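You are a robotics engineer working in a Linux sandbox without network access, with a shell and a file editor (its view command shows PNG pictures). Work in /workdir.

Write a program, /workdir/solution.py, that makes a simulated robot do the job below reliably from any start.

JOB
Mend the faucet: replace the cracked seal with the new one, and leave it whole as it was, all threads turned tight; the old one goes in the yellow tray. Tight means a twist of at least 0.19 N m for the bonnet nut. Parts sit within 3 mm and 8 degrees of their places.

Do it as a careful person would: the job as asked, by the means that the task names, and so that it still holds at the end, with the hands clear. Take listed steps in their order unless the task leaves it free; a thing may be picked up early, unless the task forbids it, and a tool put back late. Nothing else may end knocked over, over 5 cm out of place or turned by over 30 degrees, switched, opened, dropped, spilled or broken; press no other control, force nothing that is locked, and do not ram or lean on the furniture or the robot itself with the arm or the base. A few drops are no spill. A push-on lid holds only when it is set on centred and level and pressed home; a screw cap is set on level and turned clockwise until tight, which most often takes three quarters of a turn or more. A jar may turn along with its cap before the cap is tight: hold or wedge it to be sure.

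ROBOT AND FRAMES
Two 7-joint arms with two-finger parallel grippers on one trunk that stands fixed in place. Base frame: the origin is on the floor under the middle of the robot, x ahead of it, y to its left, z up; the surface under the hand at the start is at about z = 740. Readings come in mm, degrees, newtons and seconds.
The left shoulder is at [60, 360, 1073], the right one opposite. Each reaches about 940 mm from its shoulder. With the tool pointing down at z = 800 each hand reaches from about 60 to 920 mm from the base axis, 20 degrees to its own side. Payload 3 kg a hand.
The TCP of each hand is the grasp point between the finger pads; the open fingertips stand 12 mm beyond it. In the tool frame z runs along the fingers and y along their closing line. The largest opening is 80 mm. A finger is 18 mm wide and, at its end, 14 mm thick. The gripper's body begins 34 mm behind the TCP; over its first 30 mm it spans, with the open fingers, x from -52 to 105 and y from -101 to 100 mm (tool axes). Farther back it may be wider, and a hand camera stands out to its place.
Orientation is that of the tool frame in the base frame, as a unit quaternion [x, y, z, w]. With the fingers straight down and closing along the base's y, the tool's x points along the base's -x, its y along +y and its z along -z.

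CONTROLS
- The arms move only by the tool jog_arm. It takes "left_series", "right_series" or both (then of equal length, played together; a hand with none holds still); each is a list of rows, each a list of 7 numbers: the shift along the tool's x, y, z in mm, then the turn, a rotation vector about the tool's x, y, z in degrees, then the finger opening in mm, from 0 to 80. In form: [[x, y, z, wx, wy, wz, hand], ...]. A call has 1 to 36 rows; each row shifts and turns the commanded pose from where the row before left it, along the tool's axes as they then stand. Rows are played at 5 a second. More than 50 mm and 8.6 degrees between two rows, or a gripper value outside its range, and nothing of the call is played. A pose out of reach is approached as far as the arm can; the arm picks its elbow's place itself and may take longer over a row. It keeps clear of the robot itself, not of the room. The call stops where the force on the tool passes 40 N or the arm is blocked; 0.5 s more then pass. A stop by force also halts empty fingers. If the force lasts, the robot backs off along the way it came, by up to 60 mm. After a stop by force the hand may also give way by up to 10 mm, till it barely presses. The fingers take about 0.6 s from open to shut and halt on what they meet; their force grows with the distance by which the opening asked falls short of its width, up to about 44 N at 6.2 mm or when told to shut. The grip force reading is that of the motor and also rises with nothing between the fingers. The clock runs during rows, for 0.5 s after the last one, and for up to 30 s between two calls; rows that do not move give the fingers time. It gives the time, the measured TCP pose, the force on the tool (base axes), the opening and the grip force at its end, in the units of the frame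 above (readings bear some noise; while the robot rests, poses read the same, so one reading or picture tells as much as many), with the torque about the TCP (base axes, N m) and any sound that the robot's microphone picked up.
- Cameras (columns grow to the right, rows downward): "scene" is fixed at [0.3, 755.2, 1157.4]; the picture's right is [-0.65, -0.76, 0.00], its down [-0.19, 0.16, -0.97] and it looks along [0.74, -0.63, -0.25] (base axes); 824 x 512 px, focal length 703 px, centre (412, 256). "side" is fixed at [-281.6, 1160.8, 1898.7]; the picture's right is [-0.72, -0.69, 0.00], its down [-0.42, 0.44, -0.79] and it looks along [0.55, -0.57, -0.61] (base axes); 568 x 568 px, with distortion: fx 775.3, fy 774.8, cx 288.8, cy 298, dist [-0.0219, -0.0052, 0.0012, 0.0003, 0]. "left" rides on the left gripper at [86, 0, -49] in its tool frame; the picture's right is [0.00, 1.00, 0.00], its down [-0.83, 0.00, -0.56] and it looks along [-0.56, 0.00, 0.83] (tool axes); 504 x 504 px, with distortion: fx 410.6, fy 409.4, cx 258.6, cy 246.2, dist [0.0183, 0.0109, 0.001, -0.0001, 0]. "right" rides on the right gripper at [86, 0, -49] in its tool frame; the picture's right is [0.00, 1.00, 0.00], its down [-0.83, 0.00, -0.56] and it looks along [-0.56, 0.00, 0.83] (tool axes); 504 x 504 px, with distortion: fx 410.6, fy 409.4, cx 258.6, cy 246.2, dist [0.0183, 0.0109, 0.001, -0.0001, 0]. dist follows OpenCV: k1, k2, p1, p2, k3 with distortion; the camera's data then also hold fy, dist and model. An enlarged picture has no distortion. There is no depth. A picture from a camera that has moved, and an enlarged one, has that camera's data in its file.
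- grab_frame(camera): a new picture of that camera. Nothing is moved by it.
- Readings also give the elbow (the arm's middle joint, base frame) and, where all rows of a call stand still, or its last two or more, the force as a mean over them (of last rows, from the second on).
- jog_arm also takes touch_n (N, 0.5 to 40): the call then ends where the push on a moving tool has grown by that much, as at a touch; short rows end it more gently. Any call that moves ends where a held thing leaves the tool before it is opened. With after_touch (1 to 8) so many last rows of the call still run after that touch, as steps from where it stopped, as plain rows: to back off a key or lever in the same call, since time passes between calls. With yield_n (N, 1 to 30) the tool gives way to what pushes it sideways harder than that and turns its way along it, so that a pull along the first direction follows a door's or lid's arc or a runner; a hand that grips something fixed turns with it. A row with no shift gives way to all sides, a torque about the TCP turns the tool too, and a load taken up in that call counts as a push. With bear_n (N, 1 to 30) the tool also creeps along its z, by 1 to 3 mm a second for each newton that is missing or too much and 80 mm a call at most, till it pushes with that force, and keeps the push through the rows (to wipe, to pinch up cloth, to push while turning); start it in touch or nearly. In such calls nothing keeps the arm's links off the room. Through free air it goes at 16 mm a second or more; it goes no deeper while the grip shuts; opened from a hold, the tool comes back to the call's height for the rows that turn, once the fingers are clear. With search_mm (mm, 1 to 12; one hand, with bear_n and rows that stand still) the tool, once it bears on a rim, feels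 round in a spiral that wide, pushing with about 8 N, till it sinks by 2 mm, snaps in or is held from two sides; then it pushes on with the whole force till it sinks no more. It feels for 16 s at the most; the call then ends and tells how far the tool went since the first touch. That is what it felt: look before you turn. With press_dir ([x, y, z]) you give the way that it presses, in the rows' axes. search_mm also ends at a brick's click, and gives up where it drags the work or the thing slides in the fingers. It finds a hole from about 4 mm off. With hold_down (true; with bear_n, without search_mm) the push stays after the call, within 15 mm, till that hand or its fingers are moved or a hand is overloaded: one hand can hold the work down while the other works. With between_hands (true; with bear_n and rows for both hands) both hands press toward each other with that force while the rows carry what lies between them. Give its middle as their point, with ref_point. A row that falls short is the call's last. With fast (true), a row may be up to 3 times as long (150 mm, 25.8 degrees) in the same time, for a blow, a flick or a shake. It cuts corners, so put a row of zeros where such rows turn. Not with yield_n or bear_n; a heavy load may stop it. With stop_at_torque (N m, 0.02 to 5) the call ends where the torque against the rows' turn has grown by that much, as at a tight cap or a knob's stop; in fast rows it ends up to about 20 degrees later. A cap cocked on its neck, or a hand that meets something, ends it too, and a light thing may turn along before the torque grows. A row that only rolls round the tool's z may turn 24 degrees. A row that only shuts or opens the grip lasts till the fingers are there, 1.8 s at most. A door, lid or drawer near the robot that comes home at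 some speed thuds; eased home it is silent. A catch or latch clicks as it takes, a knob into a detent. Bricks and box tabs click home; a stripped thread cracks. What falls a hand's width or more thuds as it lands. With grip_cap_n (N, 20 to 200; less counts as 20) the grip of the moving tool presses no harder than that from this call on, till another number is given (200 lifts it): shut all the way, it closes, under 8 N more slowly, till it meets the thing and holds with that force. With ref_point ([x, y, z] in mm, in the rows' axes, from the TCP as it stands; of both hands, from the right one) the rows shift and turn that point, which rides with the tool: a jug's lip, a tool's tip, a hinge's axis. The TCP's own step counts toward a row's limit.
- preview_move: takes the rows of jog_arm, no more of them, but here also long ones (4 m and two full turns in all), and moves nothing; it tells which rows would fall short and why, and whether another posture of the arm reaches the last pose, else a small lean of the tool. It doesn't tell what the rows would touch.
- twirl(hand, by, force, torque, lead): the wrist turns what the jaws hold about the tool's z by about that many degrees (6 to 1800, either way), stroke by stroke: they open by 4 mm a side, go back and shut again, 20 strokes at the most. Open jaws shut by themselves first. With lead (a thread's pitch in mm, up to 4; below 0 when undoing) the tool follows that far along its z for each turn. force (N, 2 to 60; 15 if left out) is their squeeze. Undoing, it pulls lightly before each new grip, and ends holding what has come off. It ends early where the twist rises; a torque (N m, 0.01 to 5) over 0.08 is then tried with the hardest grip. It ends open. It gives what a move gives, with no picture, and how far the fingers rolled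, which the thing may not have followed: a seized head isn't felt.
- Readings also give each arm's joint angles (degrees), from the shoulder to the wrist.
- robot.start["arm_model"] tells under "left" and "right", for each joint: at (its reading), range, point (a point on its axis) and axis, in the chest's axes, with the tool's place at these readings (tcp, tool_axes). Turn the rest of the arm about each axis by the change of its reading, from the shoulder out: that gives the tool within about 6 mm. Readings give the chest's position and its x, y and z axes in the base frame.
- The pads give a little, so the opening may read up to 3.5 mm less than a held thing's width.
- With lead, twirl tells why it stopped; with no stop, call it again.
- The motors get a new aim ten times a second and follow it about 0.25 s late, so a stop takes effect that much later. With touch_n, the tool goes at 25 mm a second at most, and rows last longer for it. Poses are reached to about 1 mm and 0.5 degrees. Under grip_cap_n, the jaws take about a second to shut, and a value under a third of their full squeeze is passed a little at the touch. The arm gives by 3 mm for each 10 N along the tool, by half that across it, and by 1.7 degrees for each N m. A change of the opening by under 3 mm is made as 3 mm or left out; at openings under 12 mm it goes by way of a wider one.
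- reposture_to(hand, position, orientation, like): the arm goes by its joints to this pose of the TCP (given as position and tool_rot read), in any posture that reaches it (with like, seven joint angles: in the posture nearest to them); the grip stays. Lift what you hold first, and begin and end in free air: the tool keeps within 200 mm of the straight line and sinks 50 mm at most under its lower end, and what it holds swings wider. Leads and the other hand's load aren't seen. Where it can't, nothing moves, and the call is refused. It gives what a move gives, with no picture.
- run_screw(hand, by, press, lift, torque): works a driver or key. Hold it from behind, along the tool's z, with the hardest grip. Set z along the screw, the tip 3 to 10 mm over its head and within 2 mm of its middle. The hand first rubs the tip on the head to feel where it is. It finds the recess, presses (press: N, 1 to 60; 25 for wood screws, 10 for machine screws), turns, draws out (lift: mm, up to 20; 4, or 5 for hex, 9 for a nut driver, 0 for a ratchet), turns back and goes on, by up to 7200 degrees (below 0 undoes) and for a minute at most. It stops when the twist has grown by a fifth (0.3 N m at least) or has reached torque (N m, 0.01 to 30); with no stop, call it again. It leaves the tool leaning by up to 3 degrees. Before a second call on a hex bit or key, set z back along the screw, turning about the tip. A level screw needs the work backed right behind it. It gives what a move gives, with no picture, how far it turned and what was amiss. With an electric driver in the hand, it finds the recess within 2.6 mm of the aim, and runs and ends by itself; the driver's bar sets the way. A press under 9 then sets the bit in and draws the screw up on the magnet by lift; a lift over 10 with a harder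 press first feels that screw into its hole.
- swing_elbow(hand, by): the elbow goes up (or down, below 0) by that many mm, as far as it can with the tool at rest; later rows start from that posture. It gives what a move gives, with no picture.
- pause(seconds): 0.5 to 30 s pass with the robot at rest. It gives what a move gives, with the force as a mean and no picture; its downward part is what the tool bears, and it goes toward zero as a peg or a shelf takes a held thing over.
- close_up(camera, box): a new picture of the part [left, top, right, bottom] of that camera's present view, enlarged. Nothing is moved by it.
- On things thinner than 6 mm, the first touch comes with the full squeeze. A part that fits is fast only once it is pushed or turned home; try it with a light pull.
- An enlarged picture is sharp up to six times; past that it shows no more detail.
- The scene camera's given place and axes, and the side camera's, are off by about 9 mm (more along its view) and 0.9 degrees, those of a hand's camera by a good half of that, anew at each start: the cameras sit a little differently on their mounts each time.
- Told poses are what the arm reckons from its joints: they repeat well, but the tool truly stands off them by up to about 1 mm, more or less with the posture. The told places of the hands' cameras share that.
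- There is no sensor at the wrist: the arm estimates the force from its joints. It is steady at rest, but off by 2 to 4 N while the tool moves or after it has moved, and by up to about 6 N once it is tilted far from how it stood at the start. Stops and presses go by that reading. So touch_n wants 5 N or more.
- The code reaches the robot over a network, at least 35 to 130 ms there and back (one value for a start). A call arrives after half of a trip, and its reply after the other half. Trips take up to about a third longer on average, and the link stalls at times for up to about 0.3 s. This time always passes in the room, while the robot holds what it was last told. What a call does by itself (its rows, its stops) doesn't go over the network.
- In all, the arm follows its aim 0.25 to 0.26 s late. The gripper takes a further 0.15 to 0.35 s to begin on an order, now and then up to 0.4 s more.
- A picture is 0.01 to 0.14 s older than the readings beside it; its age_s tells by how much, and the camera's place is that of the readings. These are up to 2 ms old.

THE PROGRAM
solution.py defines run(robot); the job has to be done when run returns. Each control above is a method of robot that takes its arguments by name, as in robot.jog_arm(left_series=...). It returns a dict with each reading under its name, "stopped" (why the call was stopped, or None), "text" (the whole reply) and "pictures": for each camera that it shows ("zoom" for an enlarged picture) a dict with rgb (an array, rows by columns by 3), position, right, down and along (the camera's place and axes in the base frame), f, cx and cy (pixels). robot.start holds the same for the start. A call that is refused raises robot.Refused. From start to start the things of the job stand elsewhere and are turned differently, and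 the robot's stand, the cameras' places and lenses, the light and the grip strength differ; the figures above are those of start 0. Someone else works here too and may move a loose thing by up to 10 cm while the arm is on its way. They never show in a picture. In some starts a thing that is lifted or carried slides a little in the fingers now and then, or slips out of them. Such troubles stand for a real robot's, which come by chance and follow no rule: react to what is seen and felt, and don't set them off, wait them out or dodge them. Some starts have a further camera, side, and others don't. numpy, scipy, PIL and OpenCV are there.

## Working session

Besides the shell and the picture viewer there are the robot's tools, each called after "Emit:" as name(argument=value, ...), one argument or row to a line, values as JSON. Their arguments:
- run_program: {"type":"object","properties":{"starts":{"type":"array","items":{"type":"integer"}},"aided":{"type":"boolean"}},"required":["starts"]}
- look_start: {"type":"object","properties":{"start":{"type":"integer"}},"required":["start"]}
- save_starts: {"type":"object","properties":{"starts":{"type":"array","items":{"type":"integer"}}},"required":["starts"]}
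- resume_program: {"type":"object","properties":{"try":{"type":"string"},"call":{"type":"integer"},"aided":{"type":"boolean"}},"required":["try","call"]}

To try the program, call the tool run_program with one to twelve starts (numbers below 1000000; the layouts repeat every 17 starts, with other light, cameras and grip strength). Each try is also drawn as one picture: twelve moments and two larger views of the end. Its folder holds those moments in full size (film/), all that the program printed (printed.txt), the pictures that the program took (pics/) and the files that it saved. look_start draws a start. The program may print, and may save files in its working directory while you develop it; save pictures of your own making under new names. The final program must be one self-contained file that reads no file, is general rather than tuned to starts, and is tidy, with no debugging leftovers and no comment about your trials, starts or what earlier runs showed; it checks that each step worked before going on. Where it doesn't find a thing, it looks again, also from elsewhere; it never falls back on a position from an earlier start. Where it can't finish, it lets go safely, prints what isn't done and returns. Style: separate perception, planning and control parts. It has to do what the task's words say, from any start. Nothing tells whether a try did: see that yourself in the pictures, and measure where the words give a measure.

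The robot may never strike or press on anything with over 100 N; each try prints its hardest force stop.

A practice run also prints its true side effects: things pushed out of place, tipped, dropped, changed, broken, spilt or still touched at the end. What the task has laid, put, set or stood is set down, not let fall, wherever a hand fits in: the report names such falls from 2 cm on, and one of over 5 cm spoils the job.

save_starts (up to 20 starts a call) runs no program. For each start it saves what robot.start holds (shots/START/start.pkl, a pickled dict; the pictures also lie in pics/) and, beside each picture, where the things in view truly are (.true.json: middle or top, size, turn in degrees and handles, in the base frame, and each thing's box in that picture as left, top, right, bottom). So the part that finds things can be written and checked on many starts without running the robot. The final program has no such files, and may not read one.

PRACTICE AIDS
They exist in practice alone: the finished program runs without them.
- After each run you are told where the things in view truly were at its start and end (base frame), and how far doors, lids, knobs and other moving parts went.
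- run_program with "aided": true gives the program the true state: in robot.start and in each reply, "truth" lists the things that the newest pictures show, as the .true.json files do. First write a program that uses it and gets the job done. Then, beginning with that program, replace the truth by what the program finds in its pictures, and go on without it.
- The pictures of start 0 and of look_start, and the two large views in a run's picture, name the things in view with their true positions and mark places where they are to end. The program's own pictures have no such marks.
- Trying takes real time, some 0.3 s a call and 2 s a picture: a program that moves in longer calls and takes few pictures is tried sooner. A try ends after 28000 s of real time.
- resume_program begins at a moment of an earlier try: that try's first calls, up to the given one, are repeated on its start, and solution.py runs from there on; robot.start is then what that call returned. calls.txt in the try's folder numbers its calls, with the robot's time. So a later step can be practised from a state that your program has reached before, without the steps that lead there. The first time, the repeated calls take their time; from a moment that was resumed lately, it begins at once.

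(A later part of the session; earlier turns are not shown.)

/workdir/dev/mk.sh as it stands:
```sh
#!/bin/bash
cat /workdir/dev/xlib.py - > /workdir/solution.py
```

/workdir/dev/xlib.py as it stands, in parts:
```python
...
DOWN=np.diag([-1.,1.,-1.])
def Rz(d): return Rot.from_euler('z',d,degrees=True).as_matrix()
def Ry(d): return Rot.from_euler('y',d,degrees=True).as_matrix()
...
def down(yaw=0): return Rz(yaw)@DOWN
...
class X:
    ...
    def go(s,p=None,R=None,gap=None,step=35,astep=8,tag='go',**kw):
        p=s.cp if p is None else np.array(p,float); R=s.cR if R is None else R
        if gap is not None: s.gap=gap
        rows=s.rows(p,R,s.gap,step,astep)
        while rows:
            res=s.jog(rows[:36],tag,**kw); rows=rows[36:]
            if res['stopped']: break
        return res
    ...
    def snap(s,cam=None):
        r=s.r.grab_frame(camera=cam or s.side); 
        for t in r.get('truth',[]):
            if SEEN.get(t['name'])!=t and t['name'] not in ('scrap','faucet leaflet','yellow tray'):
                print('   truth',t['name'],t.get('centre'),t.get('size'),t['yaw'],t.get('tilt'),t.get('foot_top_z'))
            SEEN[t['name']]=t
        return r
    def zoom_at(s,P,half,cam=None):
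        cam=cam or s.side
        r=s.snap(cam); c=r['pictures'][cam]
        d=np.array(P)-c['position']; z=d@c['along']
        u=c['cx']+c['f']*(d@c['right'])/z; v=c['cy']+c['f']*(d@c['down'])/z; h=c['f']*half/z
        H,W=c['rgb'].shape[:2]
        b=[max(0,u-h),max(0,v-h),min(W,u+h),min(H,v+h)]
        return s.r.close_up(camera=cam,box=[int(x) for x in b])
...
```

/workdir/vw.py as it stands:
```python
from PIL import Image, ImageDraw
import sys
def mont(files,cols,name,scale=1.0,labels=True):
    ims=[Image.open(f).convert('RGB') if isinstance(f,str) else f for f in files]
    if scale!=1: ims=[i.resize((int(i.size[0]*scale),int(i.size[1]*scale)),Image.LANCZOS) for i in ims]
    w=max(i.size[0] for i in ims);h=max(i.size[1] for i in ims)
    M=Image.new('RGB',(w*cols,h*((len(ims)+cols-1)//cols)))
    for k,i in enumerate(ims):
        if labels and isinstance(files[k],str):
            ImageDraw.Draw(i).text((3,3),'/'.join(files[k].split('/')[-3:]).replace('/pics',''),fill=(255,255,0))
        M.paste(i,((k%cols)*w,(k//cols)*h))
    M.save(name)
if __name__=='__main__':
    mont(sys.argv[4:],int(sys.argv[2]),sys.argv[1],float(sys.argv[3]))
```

```bash
cd /workdir; grep -n -v '^\s*$' runs/012_start0/printed.txt | sed -n '146,194p' | cut -c1-230 | sed 's/stops so far.*//'
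```

```text
146:[grip] t=218.6 p=[399.4 289.  798.7] d=[ 0.4  0.  -0.3] e=[-90.32   0.08   0.08] F=[-0.1, -1.8, 0.2] T=[0.26, 0.06, 0.04] gap=47.6 gf=44.2 stop=None []
147:[go] t=220.0 p=[399.4 289.  807. ] d=[0.4 0.  0. ] e=[-90.32   0.24   0.08] F=[0.9, -1.7, -3.4] T=[0.13, 0.19, -0.22] gap=47.6 gf=44.1 stop=None []
148:[go] t=223.4 p=[ 399.5  288.4 1004.6] d=[ 0.5 -0.6 -0.4] e=[-90.32   0.24   0.08] F=[1.1, -0.3, -2.6] T=[-0.06, 0.17, -0.14] gap=47.6 gf=44.4 stop=None []
149:[go] t=224.2 p=[ 399.7  288.3 1009.7] d=[ 0.7 -0.7 -0.3] e=[-90.32   0.08   0.08] F=[0.4, 0.1, -3.2] T=[-0.01, 0.02, -0.12] gap=47.6 gf=43.9 stop=None []
150:[go] t=226.8 p=[ 669.4   67.9 1008.9] d=[-0.6 -2.1 -1.1] e=[-90.32   0.08   0.08] F=[-1.3, 0.4, -1.7] T=[-0.11, 0.05, -0.13] gap=47.6 gf=43.3 stop=None []
151:[go] t=227.6 p=[ 669.9   67.9 1001.5] d=[-0.1 -2.1  1.5] e=[-90.32  -0.24   0.08] F=[-0.3, -0.5, 3.8] T=[0.01, -0.08, 0.06] gap=47.6 gf=44.6 stop=None []
152:[fix] t=228.6 p=[ 670.2   70.1 1001.1] d=[ 0.12 -2.    2.6 ] e=[-89.92  -0.32   0.16] F=[0.2, -0.8, 7.0] T=[0.19, -0.18, -0.14] gap=47.6 gf=43.8 stop=None []
153:   truth new seal [671.0, 69.0, 873.0] [34.0, 34.0, 9.0] -85.0 15 [864.0, 882.0]
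154:   truth faucet cartridge [681.0, 72.0, 911.0] [35.0, 35.0, 69.0] -90.0 16 [872.0, 949.0]
155:   truth pressure ring [681.0, 71.0, 912.0] [35.0, 35.0, 9.0] -90.0 16 [902.0, 921.0]
156:   truth bonnet nut [670.0, 70.0, 976.0] [48.0, 48.0, 65.0] -56.0 1 [943.0, 1009.0]
157:[go] t=230.0 p=[ 670.6   70.3 1000.1] d=[  0.6   0.3 101.9] e=[-89.84  -0.16   0.  ] F=[0.5, -0.9, -2.0] T=[0.09, 0.15, -0.04] gap=47.6 gf=44.2 stop=stopped in row 3 (left hand): the force on the tool changed by as much as was
158:FIT bonnet nut 97.10000000000002 {'name': 'bonnet nut', 'centre': [671.0, 70.0, 975.0], 'size': [48.0, 48.0, 65.0], 'yaw': -56.0, 'tilt': 1, 'foot_top_z': [942.0, 1008.0]}
159:[grip] t=231.6 p=[ 669.7   70.1 1000.7] d=[-0.9 -0.2  0.6] e=[-89.84   0.16   0.32] F=[1.6, -1.0, -0.9] T=[0.14, 0.24, 0.03] gap=57.7 gf=0.1 stop=None ['heard: thud']
160:[roll] t=233.6 p=[ 669.6   70.6 1000.1] d=[-1.   0.3  0. ] e=[45.39  0.04  0.11] F=[0.6, -0.1, -0.6] T=[0.03, 0.06, -0.14] gap=57.7 gf=0.1 stop=None []
161:[grip] t=235.6 p=[ 669.6   70.3 1000.3] d=[-1.   0.   0.2] e=[45.18  0.04  0.11] F=[0.5, 0.1, -0.4] T=[0.06, 0.05, -0.17] gap=0.0 gf=30.8 stop=None []
162:[screw] t=243.4 p=[669.4  70.8 949.7] d=[ -1.2    0.5  -49.28] e=[135.33  -0.09   0.21] F=[0.3, -0.1, -0.8] T=[0.05, 0.1, -0.05] gap=0.0 gf=31.1 stop=None []
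163:NUT {'name': 'bonnet nut', 'centre': [649.0, -151.0, 763.0], 'size': [48.0, 48.0, 65.0], 'yaw': -5.0, 'tilt': 90, 'foot_top_z': [729.0, 797.0]}
164:[grip] t=245.0 p=[669.4  70.5 949.6] d=[ 0.  -0.3 -0.1] e=[135.23  -0.09   0.21] F=[0.4, 0.3, -0.6] T=[0.08, 0.02, -0.09] gap=57.7 gf=0.1 stop=None []
165:[go] t=245.8 p=[670.3  70.  949.6] d=[0.3 0.  0. ] e=[135.23  -0.09   0.21] F=[0.0, 0.6, -0.2] T=[0.02, 0.07, -0.07] gap=57.7 gf=0.0 stop=None []
166:[roll] t=249.2 p=[669.8  69.9 949.1] d=[-0.2 -0.1 -0.5] e=[45.65  0.04  0.11] F=[0.1, 0.8, -0.3] T=[-0.05, 0.19, -0.07] gap=57.7 gf=0.0 stop=None []
167:[grip] t=251.2 p=[669.9  69.8 949.2] d=[-0.1 -0.2 -0.4] e=[45.28  0.04  0.11] F=[0.4, 0.7, 0.2] T=[-0.03, 0.17, -0.03] gap=0.0 gf=33.7 stop=None []
168:[screw] t=255.6 p=[670.3  69.8 922.9] d=[  0.3   -0.2  -25.58] e=[134.97   0.06   0.15] F=[0.5, -0.5, -0.8] T=[0.14, 0.16, -0.05] gap=0.0 gf=33.8 stop=None []
169:NUT {'name': 'bonnet nut', 'centre': [649.0, -151.0, 763.0], 'size': [48.0, 48.0, 65.0], 'yaw': -5.0, 'tilt': 90, 'foot_top_z': [729.0, 797.0]}
170:[grip] t=257.4 p=[669.8  69.6 923.4] d=[-0.5 -0.2  0.5] e=[134.97   0.06   0.15] F=[0.5, -0.4, -1.3] T=[0.1, 0.06, 0.03] gap=58.5 gf=0.0 stop=None []
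171:[go] t=258.2 p=[669.8  69.6 923.3] d=[-0.2 -0.4 -0.1] e=[134.97   0.06   0.15] F=[0.5, -0.4, -1.3] T=[0.1, 0.08, 0.04] gap=58.5 gf=0.0 stop=None []
172:[roll] t=261.6 p=[670.   69.9 924.3] d=[ 0.  -0.1  0.9] e=[45.65  0.11 -0.04] F=[0.8, -0.9, -1.2] T=[0.15, 0.23, -0.07] gap=58.5 gf=0.0 stop=None []
173:[grip] t=263.4 p=[669.8  69.8 924. ] d=[-0.2 -0.2  0.6] e=[45.39  0.15  0.06] F=[1.2, -0.5, -1.2] T=[0.07, 0.26, -0.06] gap=0.0 gf=32.1 stop=None []
174:[screw] t=268.8 p=[669.7  70.  886.7] d=[ -0.3   -0.   -35.58] e=[134.87   0.21   0.09] F=[1.5, -0.5, -0.4] T=[0.05, 0.21, -0.09] gap=0.0 gf=32.4 stop=None []
175:NUT {'name': 'bonnet nut', 'centre': [649.0, -151.0, 763.0], 'size': [48.0, 48.0, 65.0], 'yaw': -5.0, 'tilt': 90, 'foot_top_z': [729.0, 797.0]}
176:[grip] t=270.4 p=[669.7  70.  886.7] d=[0. 0. 0.] e=[135.23   0.21   0.09] F=[1.3, -0.6, -0.6] T=[0.07, 0.19, -0.11] gap=58.0 gf=0.0 stop=None []
177:[go] t=271.1 p=[669.7  70.  886.7] d=[-0.3  0.   0. ] e=[135.23   0.21   0.09] F=[1.5, -0.6, -0.6] T=[0.06, 0.22, -0.11] gap=58.0 gf=0.0 stop=None []
178:[roll] t=274.5 p=[669.8  70.2 885.7] d=[-0.2  0.2 -1. ] e=[45.54  0.3   0.12] F=[0.5, -0.9, -0.3] T=[0.15, 0.27, -0.07] gap=58.0 gf=0.0 stop=None []
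179:[grip] t=276.5 p=[669.7  70.5 886.9] d=[-0.3  0.5  0.2] e=[45.43  0.3   0.12] F=[0.9, -0.9, -0.4] T=[0.29, 0.29, -0.07] gap=0.0 gf=34.8 stop=None []
180:[screw] t=282.3 p=[669.8  70.8 882.5] d=[-0.2   0.8  -3.08] e=[134.97   0.19   0.45] F=[-2.5, 2.1, 4.1] T=[0.14, 0.12, -0.02] gap=0.0 gf=34.5 stop=None []
181:NUT {'name': 'bonnet nut', 'centre': [649.0, -151.0, 763.0], 'size': [48.0, 48.0, 65.0], 'yaw': -5.0, 'tilt': 90, 'foot_top_z': [729.0, 797.0]}
182:[grip] t=284.6 p=[669.6  70.7 882.5] d=[-0.2 -0.1  0. ] e=[134.82   0.19   0.45] F=[0.7, -0.7, -1.4] T=[0.12, 0.12, -0.12] gap=58.0 gf=0.1 stop=None []
183:[go] t=285.4 p=[669.7  69.1 881.5] d=[-0.3 -0.9 -1. ] e=[135.33   0.19   0.45] F=[1.5, -0.7, -0.7] T=[0.12, 0.3, -0.08] gap=58.0 gf=0.0 stop=None []
184:[roll] t=288.8 p=[669.7  69.8 881.3] d=[-0.3 -0.2 -1.2] e=[45.69  0.15  0.06] F=[0.3, -1.0, -0.2] T=[0.13, 0.08, -0.16] gap=58.0 gf=0.0 stop=None []
185:[grip] t=290.8 p=[669.3  69.9 880.8] d=[-0.7 -0.1 -1.7] e=[45.39  0.3   0.12] F=[-1.8, 0.7, 0.2] T=[0.27, 0.12, -0.22] gap=20.3 gf=44.2 stop=None []
186:[screw] t=291.9 p=[664.5  73.9 880.6] d=[-5.5   3.89 -0.78] e=[35.52  1.51  0.96] F=[-1.8, 1.5, -0.6] T=[0.25, 0.36, -0.18] gap=4.7 gf=44.2 stop=stopped in row 2 (left hand): the force on the tool passed its limit at 47 N (the
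187:NUT {'name': 'bonnet nut', 'centre': [649.0, -151.0, 763.0], 'size': [48.0, 48.0, 65.0], 'yaw': -5.0, 'tilt': 90, 'foot_top_z': [729.0, 797.0]}
188:[grip] t=293.9 p=[664.6  73.9 880.8] d=[0.1 0.  0.2] e=[35.63  1.48  0.85] F=[2.5, -0.9, -1.6] T=[0.12, 0.24, -0.08] gap=58.0 gf=0.1 stop=None ['
189:[go] t=295.3 p=[663.5  74.6 999.8] d=[-1.   0.7 -0.2] e=[35.63  1.37  0.88] F=[0.5, -0.5, -1.0] T=[0.04, 0.1, -0.09] gap=58.0 gf=0.2 stop=None ['
190:[go] t=299.1 p=[399.3 161.3 998.2] d=[-1.7 -0.7 -1.8] e=[-90.08  -0.32  -0.  ] F=[1.2, -1.3, 0.5] T=[0.24, 0.02, -0.05] gap=80.1 gf=0.1 stop=None ['
191:[go] t=300.7 p=[400.1 161.1 850.7] d=[-0.9 -0.9 -1.3] e=[-89.84  -0.16   0.  ] F=[1.0, -1.2, 0.3] T=[0.24, 0.18, 0.03] gap=80.1 gf=0.1 stop=None ['
192:[fix] t=301.5 p=[400.7 161.9 851.8] d=[-1.21 -1.   -1.5 ] e=[-89.84  -0.16   0.  ] F=[1.1, -1.6, -0.2] T=[0.17, 0.12, 0.04] gap=80.1 gf=0.1 stop=None ['
193:   truth new seal [670.0, 70.0, 860.0] [34.0, 34.0, 9.0] -90.0 0 [856.0, 865.0]
194:[go] t=302.8 p=[401.  161.8 806.9] d=[ 0.  -0.2 -0.1] e=[-89.84  -0.16   0.  ] F=[1.1, -0.2, 0.1] T=[0.07, 0.13, 0.1] gap=80.1 gf=0.0 stop=None ['
```

```bash
cd /workdir
python3 - <<'E'
import json,glob
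for s in range(17):
    t=json.load(open(glob.glob(f'shots/{s}/pics/*scene*.true.json')[0]))
    d={}
    for f in glob.glob(f'shots/{s}/pics/*.true.json'):
        j=json.load(open(f))
        for x in (j if isinstance(j,list) else j.get('things',j)): d[x['name']]=x
    import pickle
    st=pickle.load(open(f'shots/{s}/start.pkl','rb'))
    print(s,[(n[:8],[int(v) for v in d[n]['centre']],int(d[n]['yaw'])) for n in ('trim sleeve','new seal','yellow tray','faucet leaflet') if n in d],st['chest position'] if 'chest position' in st else [k for k in st if 'chest' in k], st['left_position'],st['right_position'],list(st['pictures']))
E
python3 vw.py v/a.png 6 0.55 $(for s in 1 3 5 7 9 12 13 14 16; do ls shots/$s/pics/*left.png shots/$s/pics/*right.png; done)
```

```text
0 [('trim sle', [670, 70, 879], -90), ('new seal', [674, -53, 744], -175)] [-0.0, 0.2, 1073.1] [538.1, 248.5, 1170.4] [530.5, -174.9, 1176.5] ['scene', 'right', 'left', 'side']
1 [('trim sle', [670, 20, 879], -90), ('new seal', [757, 20, 745], 62), ('yellow t', [599, -276, 752], 130), ('faucet l', [906, 277, 873], -95)] [0.0, 0.0, 1072.8] [590.5, 280.3, 1119.3] [569.6, -294.1, 1170.7] ['scene', 'right', 'left', 'side']
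2 [('trim sle', [720, 120, 879], -90), ('new seal', [646, -20, 744], 36), ('yellow t', [757, -102, 752], -171)] [0.0, -0.0, 1072.8] [505.8, 299.4, 1219.1] [538.2, -209.8, 1117.5] ['scene', 'right', 'left', 'side']
3 [('trim sle', [670, 70, 879], -90), ('new seal', [623, -60, 744], -166)] [-0.1, -0.1, 1072.9] [561.6, 271.9, 1149.7] [606.1, -240.0, 1185.3] ['scene', 'right', 'left', 'side']
4 [('trim sle', [670, 20, 879], -90), ('new seal', [553, 72, 744], 117), ('yellow t', [704, -174, 752], -71), ('faucet l', [756, 363, 873], -92)] [0.0, 0.1, 1072.9] [616.9, 288.9, 1197.9] [485.2, -239.1, 1116.9] ['scene', 'right', 'left', 'side']
5 [('trim sle', [670, 70, 879], -90), ('new seal', [526, 83, 744], -178), ('faucet l', [819, 461, 873], -89)] [-0.0, 0.1, 1072.9] [631.2, 301.2, 1135.4] [534.4, -159.8, 1109.5] ['scene', 'right', 'left', 'side']
6 [('trim sle', [720, 120, 879], -90), ('new seal', [566, -104, 744], 167)] [-0.0, -0.1, 1073.1] [529.3, 300.6, 1109.6] [648.3, -246.1, 1187.5] ['scene', 'right', 'left', 'side']
7 [('trim sle', [670, -30, 879], -90), ('new seal', [711, -218, 744], 99)] [-0.2, 0.0, 1073.0] [545.3, 147.5, 1156.9] [596.0, -260.1, 1203.0] ['scene', 'right', 'left', 'side']
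8 [('trim sle', [720, 70, 879], -90), ('new seal', [690, -61, 744], -75)] [0.1, -0.0, 1073.0] [648.0, 238.9, 1193.2] [555.0, -177.8, 1181.9] ['scene', 'right', 'left', 'side']
9 [('trim sle', [670, 20, 879], -90), ('new seal', [645, -254, 744], 26), ('faucet l', [807, 397, 873], -99)] [0.1, 0.0, 1073.1] [644.6, 193.6, 1144.3] [600.4, -357.8, 1151.4] ['scene', 'right', 'left', 'side']
10 [('trim sle', [670, 70, 879], -90), ('new seal', [640, -92, 744], 176)] [0.0, -0.1, 1072.9] [579.2, 268.8, 1174.6] [646.1, -234.5, 1152.9] ['scene', 'right', 'left', 'side']
11 [('trim sle', [720, 120, 879], -90), ('new seal', [501, -31, 744], 57)] [0.1, 0.1, 1073.1] [441.9, 270.7, 1143.8] [604.5, -255.2, 1145.8] ['scene', 'right', 'left', 'side']
12 [('trim sle', [720, 20, 879], -90), ('new seal', [773, -176, 744], 89), ('yellow t', [642, -156, 752], 174)] [-0.1, 0.2, 1073.2] [508.6, 243.0, 1186.6] [518.9, -301.9, 1115.7] ['scene', 'right', 'left', 'side']
13 [('trim sle', [670, 70, 879], -90), ('new seal', [725, -50, 744], -106), ('faucet l', [769, 422, 873], -77)] [-0.0, 0.0, 1073.0] [562.1, 321.6, 1186.3] [587.0, -186.6, 1177.3] ['scene', 'right', 'left', 'side']
14 [('trim sle', [670, 120, 879], -90), ('new seal', [570, -54, 744], 43), ('faucet l', [810, 527, 873], -81)] [-0.1, 0.2, 1073.1] [557.6, 322.8, 1132.8] [606.4, -180.8, 1200.5] ['scene', 'right', 'left', 'side']
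15 [('trim sle', [670, 120, 879], -90), ('new seal', [583, 227, 744], -148)] [0.0, -0.0, 1073.0] [491.0, 334.4, 1200.2] [593.5, -116.9, 1128.4] ['scene', 'right', 'left', 'side']
16 [('trim sle', [670, 70, 879], -90), ('new seal', [863, 54, 744], -126), ('yellow t', [714, -170, 752], -57)] [-0.0, 0.2, 1072.8] [467.5, 282.5, 1178.9] [549.5, -146.8, 1126.0] ['scene', 'right', 'left', 'side']
```

View /workdir/v/a.png

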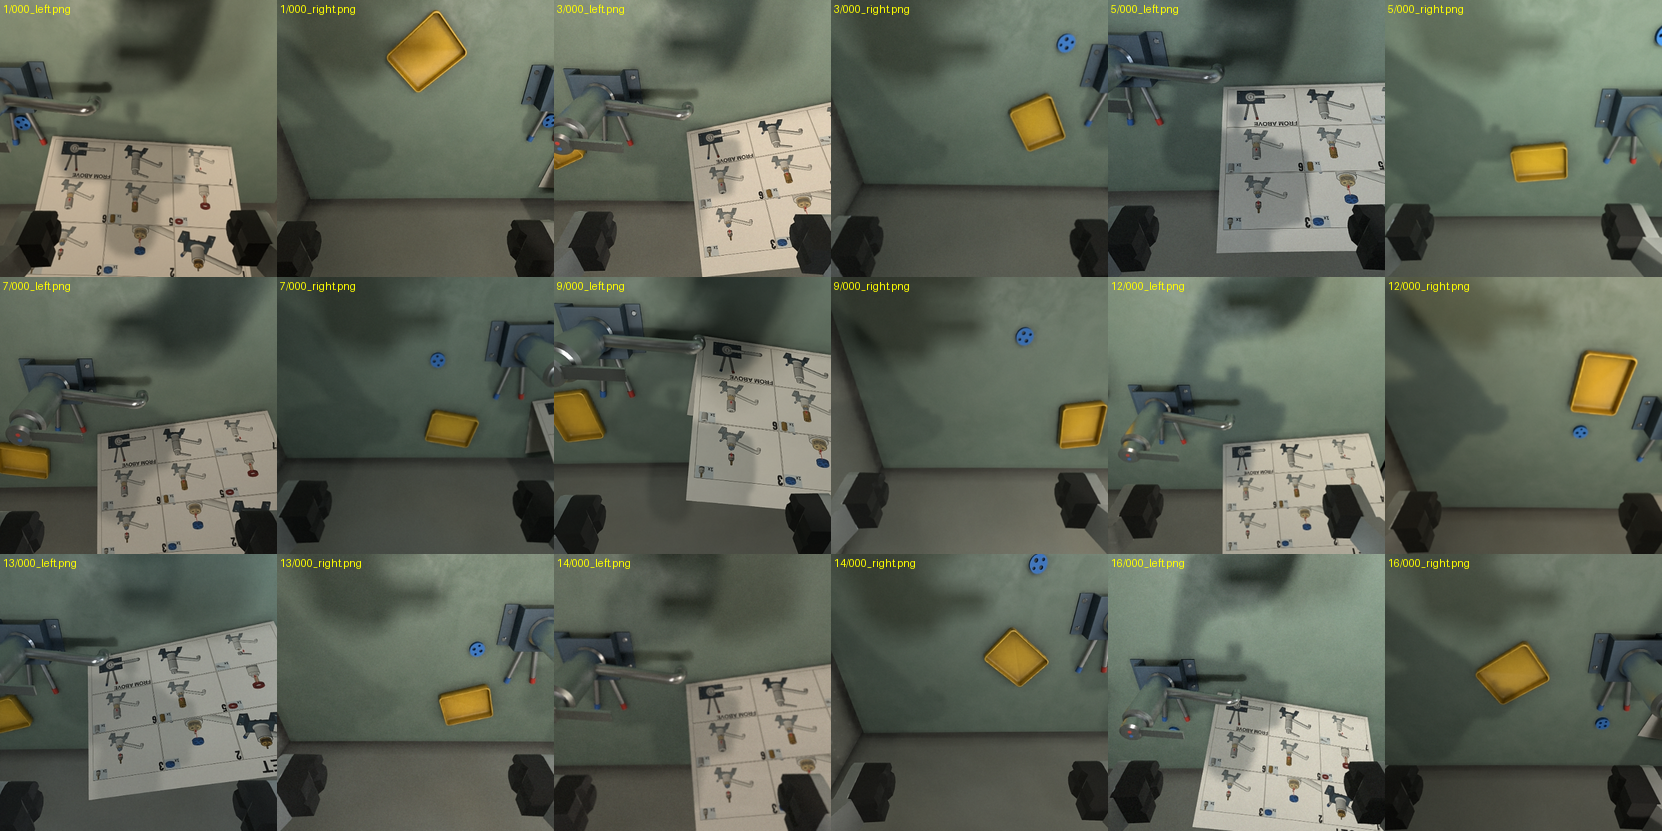

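```bash
cd /workdir; python3 - <<'E'
import pickle,numpy as np
st=pickle.load(open('shots/0/start.pkl','rb'))
print(st.keys())
import pprint; pprint.pprint(st['arm_model'],width=200,compact=True)
E
grep -rh -i "preview" runs/*/printed.txt | head -12 | cut -c1-700; grep -l preview_move runs/*/solution.py
```

```text
dict_keys(['stopped', 'text', 'time_s', 'left_position', 'left_tool_rot', 'left_ft_force', 'left_torque', 'left_finger_gap', 'left_grip_force', 'left_joint angles', 'left_elbow', 'right_position', 'right_tool_rot', 'right_ft_force', 'right_torque', 'right_finger_gap', 'right_grip_force', 'right_joint angles', 'right_elbow', 'chest position', 'chest axes', 'pictures', 'arm_model'])
{'left': {'at': [6.93, -12.74, 5.6, 117.99, 1.31, 74.83, 12.0],
          'axis': [[0.0, 0.0, -1.0], [0.1206, 0.9927, 0.0], [0.2188, -0.0266, -0.9754], [0.2144, 0.9765, 0.0215], [-0.9433, 0.2013, 0.264], [0.2086, 0.978, -0.0006], [0.0024, 0.0001, 1.0]],
          'point': [[60.0, 360.0, 0.0], [60.0, 360.0, 0.0], [-9.2, 368.4, 308.2], [69.4, 350.8, 326.3], [452.5, 267.1, 304.5], [452.5, 267.1, 304.5], [538.3, 248.7, 197.3]],
          'range': [[-164.0, 164.0], [-99.0, 99.0], [-164.0, 164.0], [6.0, 174.0], [-164.0, 164.0], [-33.0, 179.0], [-209.0, 119.0]],
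          'slides': [False, False, False, False, False, False, False],
          'tcp': [538.1, 248.7, 97.3],
          'tool_axes': [[-1.0, 0.0008, 0.0024], [0.0008, 1.0, -0.0001], [-0.0024, -0.0001, -1.0]]},
 'right': {'at': [15.78, -10.25, 5.24, 114.5, 0.95, 75.74, 20.73],
           'axis': [[0.0, 0.0, 1.0], [-0.272, 0.9623, 0.0], [-0.1712, -0.0484, 0.984], [-0.3574, 0.9338, -0.0163], [0.9065, 0.3426, -0.2468], [-0.3536, 0.9354, -0.0001], [-0.0004, -0.0002, -1.0]],
           'point': [[60.0, -360.0, 0.0], [60.0, -360.0, 0.0], [5.9, -375.3, 311.0], [81.6, -346.1, 325.6], [448.3, -206.0, 310.7], [448.3, -206.0, 310.7], [530.6, -174.9, 203.7]],
           'range': [[-164.0, 164.0], [-99.0, 99.0], [-164.0, 164.0], [6.0, 174.0], [-164.0, 164.0], [-33.0, 179.0], [-209.0, 119.0]],
           'slides': [False, False, False, False, False, False, False],
           'tcp': [530.5, -174.9, 103.7],
           'tool_axes': [[-1.0, 0.0004, 0.0004], [0.0004, 1.0, -0.0002], [-0.0004, -0.0002, -1.0]]}}
runs/003_start0/solution.py
```

View /workdir/start0/pics/000_side.png

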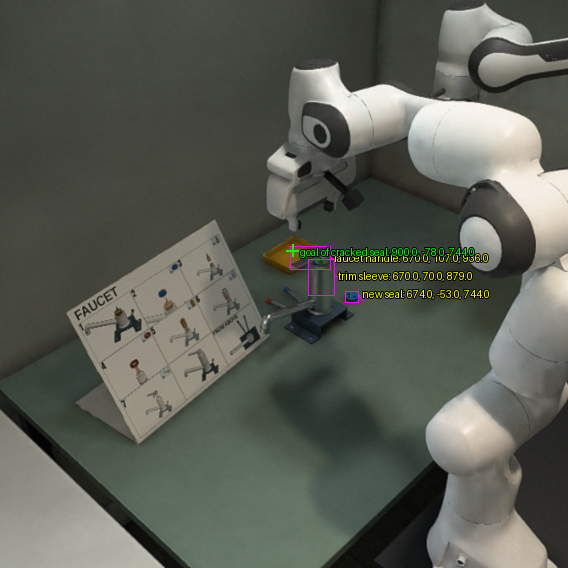

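```bash
cd /workdir; dev/mk.sh <<'E'
def run(robot):
    L=X(robot,'left'); Rr=X(robot,'right')
    Rr.go([350,-450,1150],down(-20))
    c=robot.start['pictures']['scene']
    P=np.array([450,330,950.])
    d=P-c['position']; az=np.degrees(np.arctan2(d[1],d[0]))
    for yaw in (az-90,az):
        L.go(P,down(yaw),gap=50); 
        L.zoom_at(P+[0,0,60],130,'scene')
    L.go(P+[0,0,-100],down(az)); L.zoom_at(P+[0,0,100],230,'scene');L.zoom_at(P+[0,0,100],230,'side')
    for tgt,tilt in (([863,54,755],20),([863,54,755],25),([863,54,755],30),([863,54,755],35),([600,54,755],0)):
        a=np.degrees(np.arctan2(54-360,803))
        R=Rz(a)@Ry(-tilt)@DOWN
        rows=L.rows(np.array(tgt,float),R,50,4000,400)
        r=robot.preview_move(left_series=rows)
        print(tilt,{k:v for k,v in r.items() if not k.startswith(('left_','right_','chest'))})
    R=Rz(10)@Ry(-30)@DOWN
    L.go([600,330,1000]); L.go([700,330,1080],R)
    L.snap('side')
    a=-50
    R=Rz(a)@Ry(-30)@DOWN
    L.go([560,-150,1000],R); L.go([610,-300,790],R)
    print(L.last['left_joint angles'],L.last['left_elbow'])
    L.snap('scene'); L.snap('side'); 
    Rr.go([400,-350,1250],down(20)); Rr.snap()
E
```

```text
(no output)
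```

Emit:
run_program(
  starts=[0],
  aided=true,
)

```text
start 0: the program ran to its end; ended at 25 s after 26 calls; force stops 0; side effects: none; picture: runs/016_start0/film.png
truly, at the start (base frame, mm): new seal middle [674.0, -53.0, 744.0], turned -175.0 degrees; faucet handle middle [670.0, 107.0, 936.0], turned -90.0 degrees; trim sleeve middle [670.0, 70.0, 879.0], turned -90.0 degrees; scrap top [900.0, -78.0, 744.0], turned -87.0 degrees
truly, at the end (base frame, mm): new seal middle [674.0, -53.0, 744.0], turned -175.0 degrees; faucet handle middle [670.0, 107.0, 936.0], turned -90.0 degrees; trim sleeve middle [670.0, 70.0, 879.0], turned -90.0 degrees; scrap top [900.0, -78.0, 744.0], turned -87.0 degrees; yellow tray middle [900.0, -78.0, 752.0], turned -87.0 degrees
aucet leaflet', 'centre': [786.0, 413.0, 873.0], 'size': [420.0, 193.0, 265.0], 'yaw': -84.0, 'tilt': 0, 'foot_top_z': [740.0, 1005.0]}], 'pictures': {}}
35 {'stopped': None, 'text': 'every row is in reach', 'every row is in reach': '', 'truth': [{'name': 'new seal', 'centre': [674.0, -53.0, 744.0], 'size': [34.0, 34.0, 9.0], 'yaw': -175.0, 'tilt': 0, 'foot_top_z': [740.0, 749.0]}, {'name': 'faucet handle', 'centre': [670.0, 107.0, 936.0], 'size': [112.0, 40.0, 35.0], 'yaw': -90.0, 'tilt': 4, 'foot_top_z': [914.0, 958.0]}, {'name': 'trim sleeve', 'centre': [670.0, 70.0, 879.0], 'size': [56.0, 56.0, 81.0], 'yaw': -90.0, 'tilt': 0, 'foot_top_z': [838.0, 919.0]}, {'name': 'scrap', 'top': [900.0, -78.0, 744.0], 'size': [124.0, 94.0], 'yaw': -87.0}, {'name': 'faucet leaflet', 'centre': [786.0, 413.0, 873.0], 'size': [420.0, 193.0, 265.0], 'yaw': -84.0, 'tilt': 0, 'foot_top_z': [740.0, 1005.0]}], 'pictures': {}}
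0 {'stopped': None, 'text': 'every row is in reach', 'every row is in reach': '', 'truth': [{'name': 'new seal', 'centre': [674.0, -53.0, 744.0], 'size': [34.0, 34.0, 9.0], 'yaw': -175.0, 'tilt': 0, 'foot_top_z': [740.0, 749.0]}, {'name': 'faucet handle', 'centre': [670.0, 107.0, 936.0], 'size': [112.0, 40.0, 35.0], 'yaw': -90.0, 'tilt': 4, 'foot_top_z': [914.0, 958.0]}, {'name': 'trim sleeve', 'centre': [670.0, 70.0, 879.0], 'size': [56.0, 56.0, 81.0], 'yaw': -90.0, 'tilt': 0, 'foot_top_z': [838.0, 919.0]}, {'name': 'scrap', 'top': [900.0, -78.0, 744.0], 'size': [124.0, 94.0], 'yaw': -87.0}, {'name': 'faucet leaflet', 'centre': [786.0, 413.0, 873.0], 'size': [420.0, 193.0, 265.0], 'yaw': -84.0, 'tilt': 0, 'foot_top_z': [740.0, 1005.0]}], 'pictures': {}}
[go] t=14.3 p=[600.4 330.2 999.5] d=[ 0.4  0.2 -0.5] e=[-43.43   0.32   0.13] F=[0.0, -0.3, -0.5] T=[-0.06, -0.01, -0.11] gap=49.9 gf=0.1 stop=None []
[go] t=16.5 p=[ 700.   330.6 1079.5] d=[-0.   0.6 -0.5] e=[ 12.04 -29.47   6.04] F=[0.3, -1.3, -1.0] T=[0.23, 0.18, 0.08] gap=49.9 gf=0.1 stop=None []
[go] t=20.5 p=[ 561.2 -150.1  999. ] d=[ 1.2 -0.1 -1. ] e=[-53.63 -18.62 -23.77] F=[-0.3, -1.3, 1.3] T=[0.24, 0.17, -0.05] gap=49.9 gf=0.0 stop=None []
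[go] t=22.7 p=[ 611.7 -299.9  790. ] d=[1.7 0.1 0. ] e=[-53.79 -18.65 -23.71] F=[0.0, 0.1, 1.3] T=[0.19, 0.14, -0.2] gap=49.9 gf=0.0 stop=None []
[44.4, 72.3, 9.3, 55.2, -15.8, 23.5, 8.0] [284.1, 122.9, 1092.0]
[go] t=24.7 p=[ 399.3 -349.4 1251.5] d=[-0.7  0.6  1.5] e=[20.28  0.05 -0.36] F=[-1.2, -0.4, 0.5] T=[0.15, -0.22, -0.09] gap=80.1 gf=0.0 stop=None []
```

```bash
cd /workdir; grep -E "^(20|25|30) " runs/016_start0/printed.txt | sed "s/'truth'.*//" | cut -c1-700; ls runs/016_start0/pics/*.png; python3 vw.py v/a.png 2 1 $(ls runs/016_start0/pics/*zoom.png) $(ls runs/016_start0/pics/*side.png | tail -2)
```

```text
20 {'stopped': None, 'text': 'left hand would fall short: row 1 (row 1: the arm is stretched; short by 3.0 mm and 0.0 degrees; no clear posture reaches the last pose from here)', 'left hand would fall short': 'row 1 (row 1: the arm is stretched; short by 3.0 mm and 0.0 degrees; no clear posture reaches the last pose from here)', 
25 {'stopped': None, 'text': 'every row is in reach', 'every row is in reach': '', 
30 {'stopped': None, 'text': 'every row is in reach', 'every row is in reach': '', 
runs/016_start0/pics/000_left.png
runs/016_start0/pics/000_right.png
runs/016_start0/pics/000_scene.png
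runs/016_start0/pics/000_side.png
runs/016_start0/pics/004_scene.png
runs/016_start0/pics/005_zoom.png
runs/016_start0/pics/007_scene.png
runs/016_start0/pics/008_zoom.png
runs/016_start0/pics/010_scene.png
runs/016_start0/pics/011_zoom.png
runs/016_start0/pics/012_side.png
runs/016_start0/pics/013_zoom.png
runs/016_start0/pics/022_side.png
runs/016_start0/pics/026_scene.png
runs/016_start0/pics/027_side.png
runs/016_start0/pics/029_right.png
```

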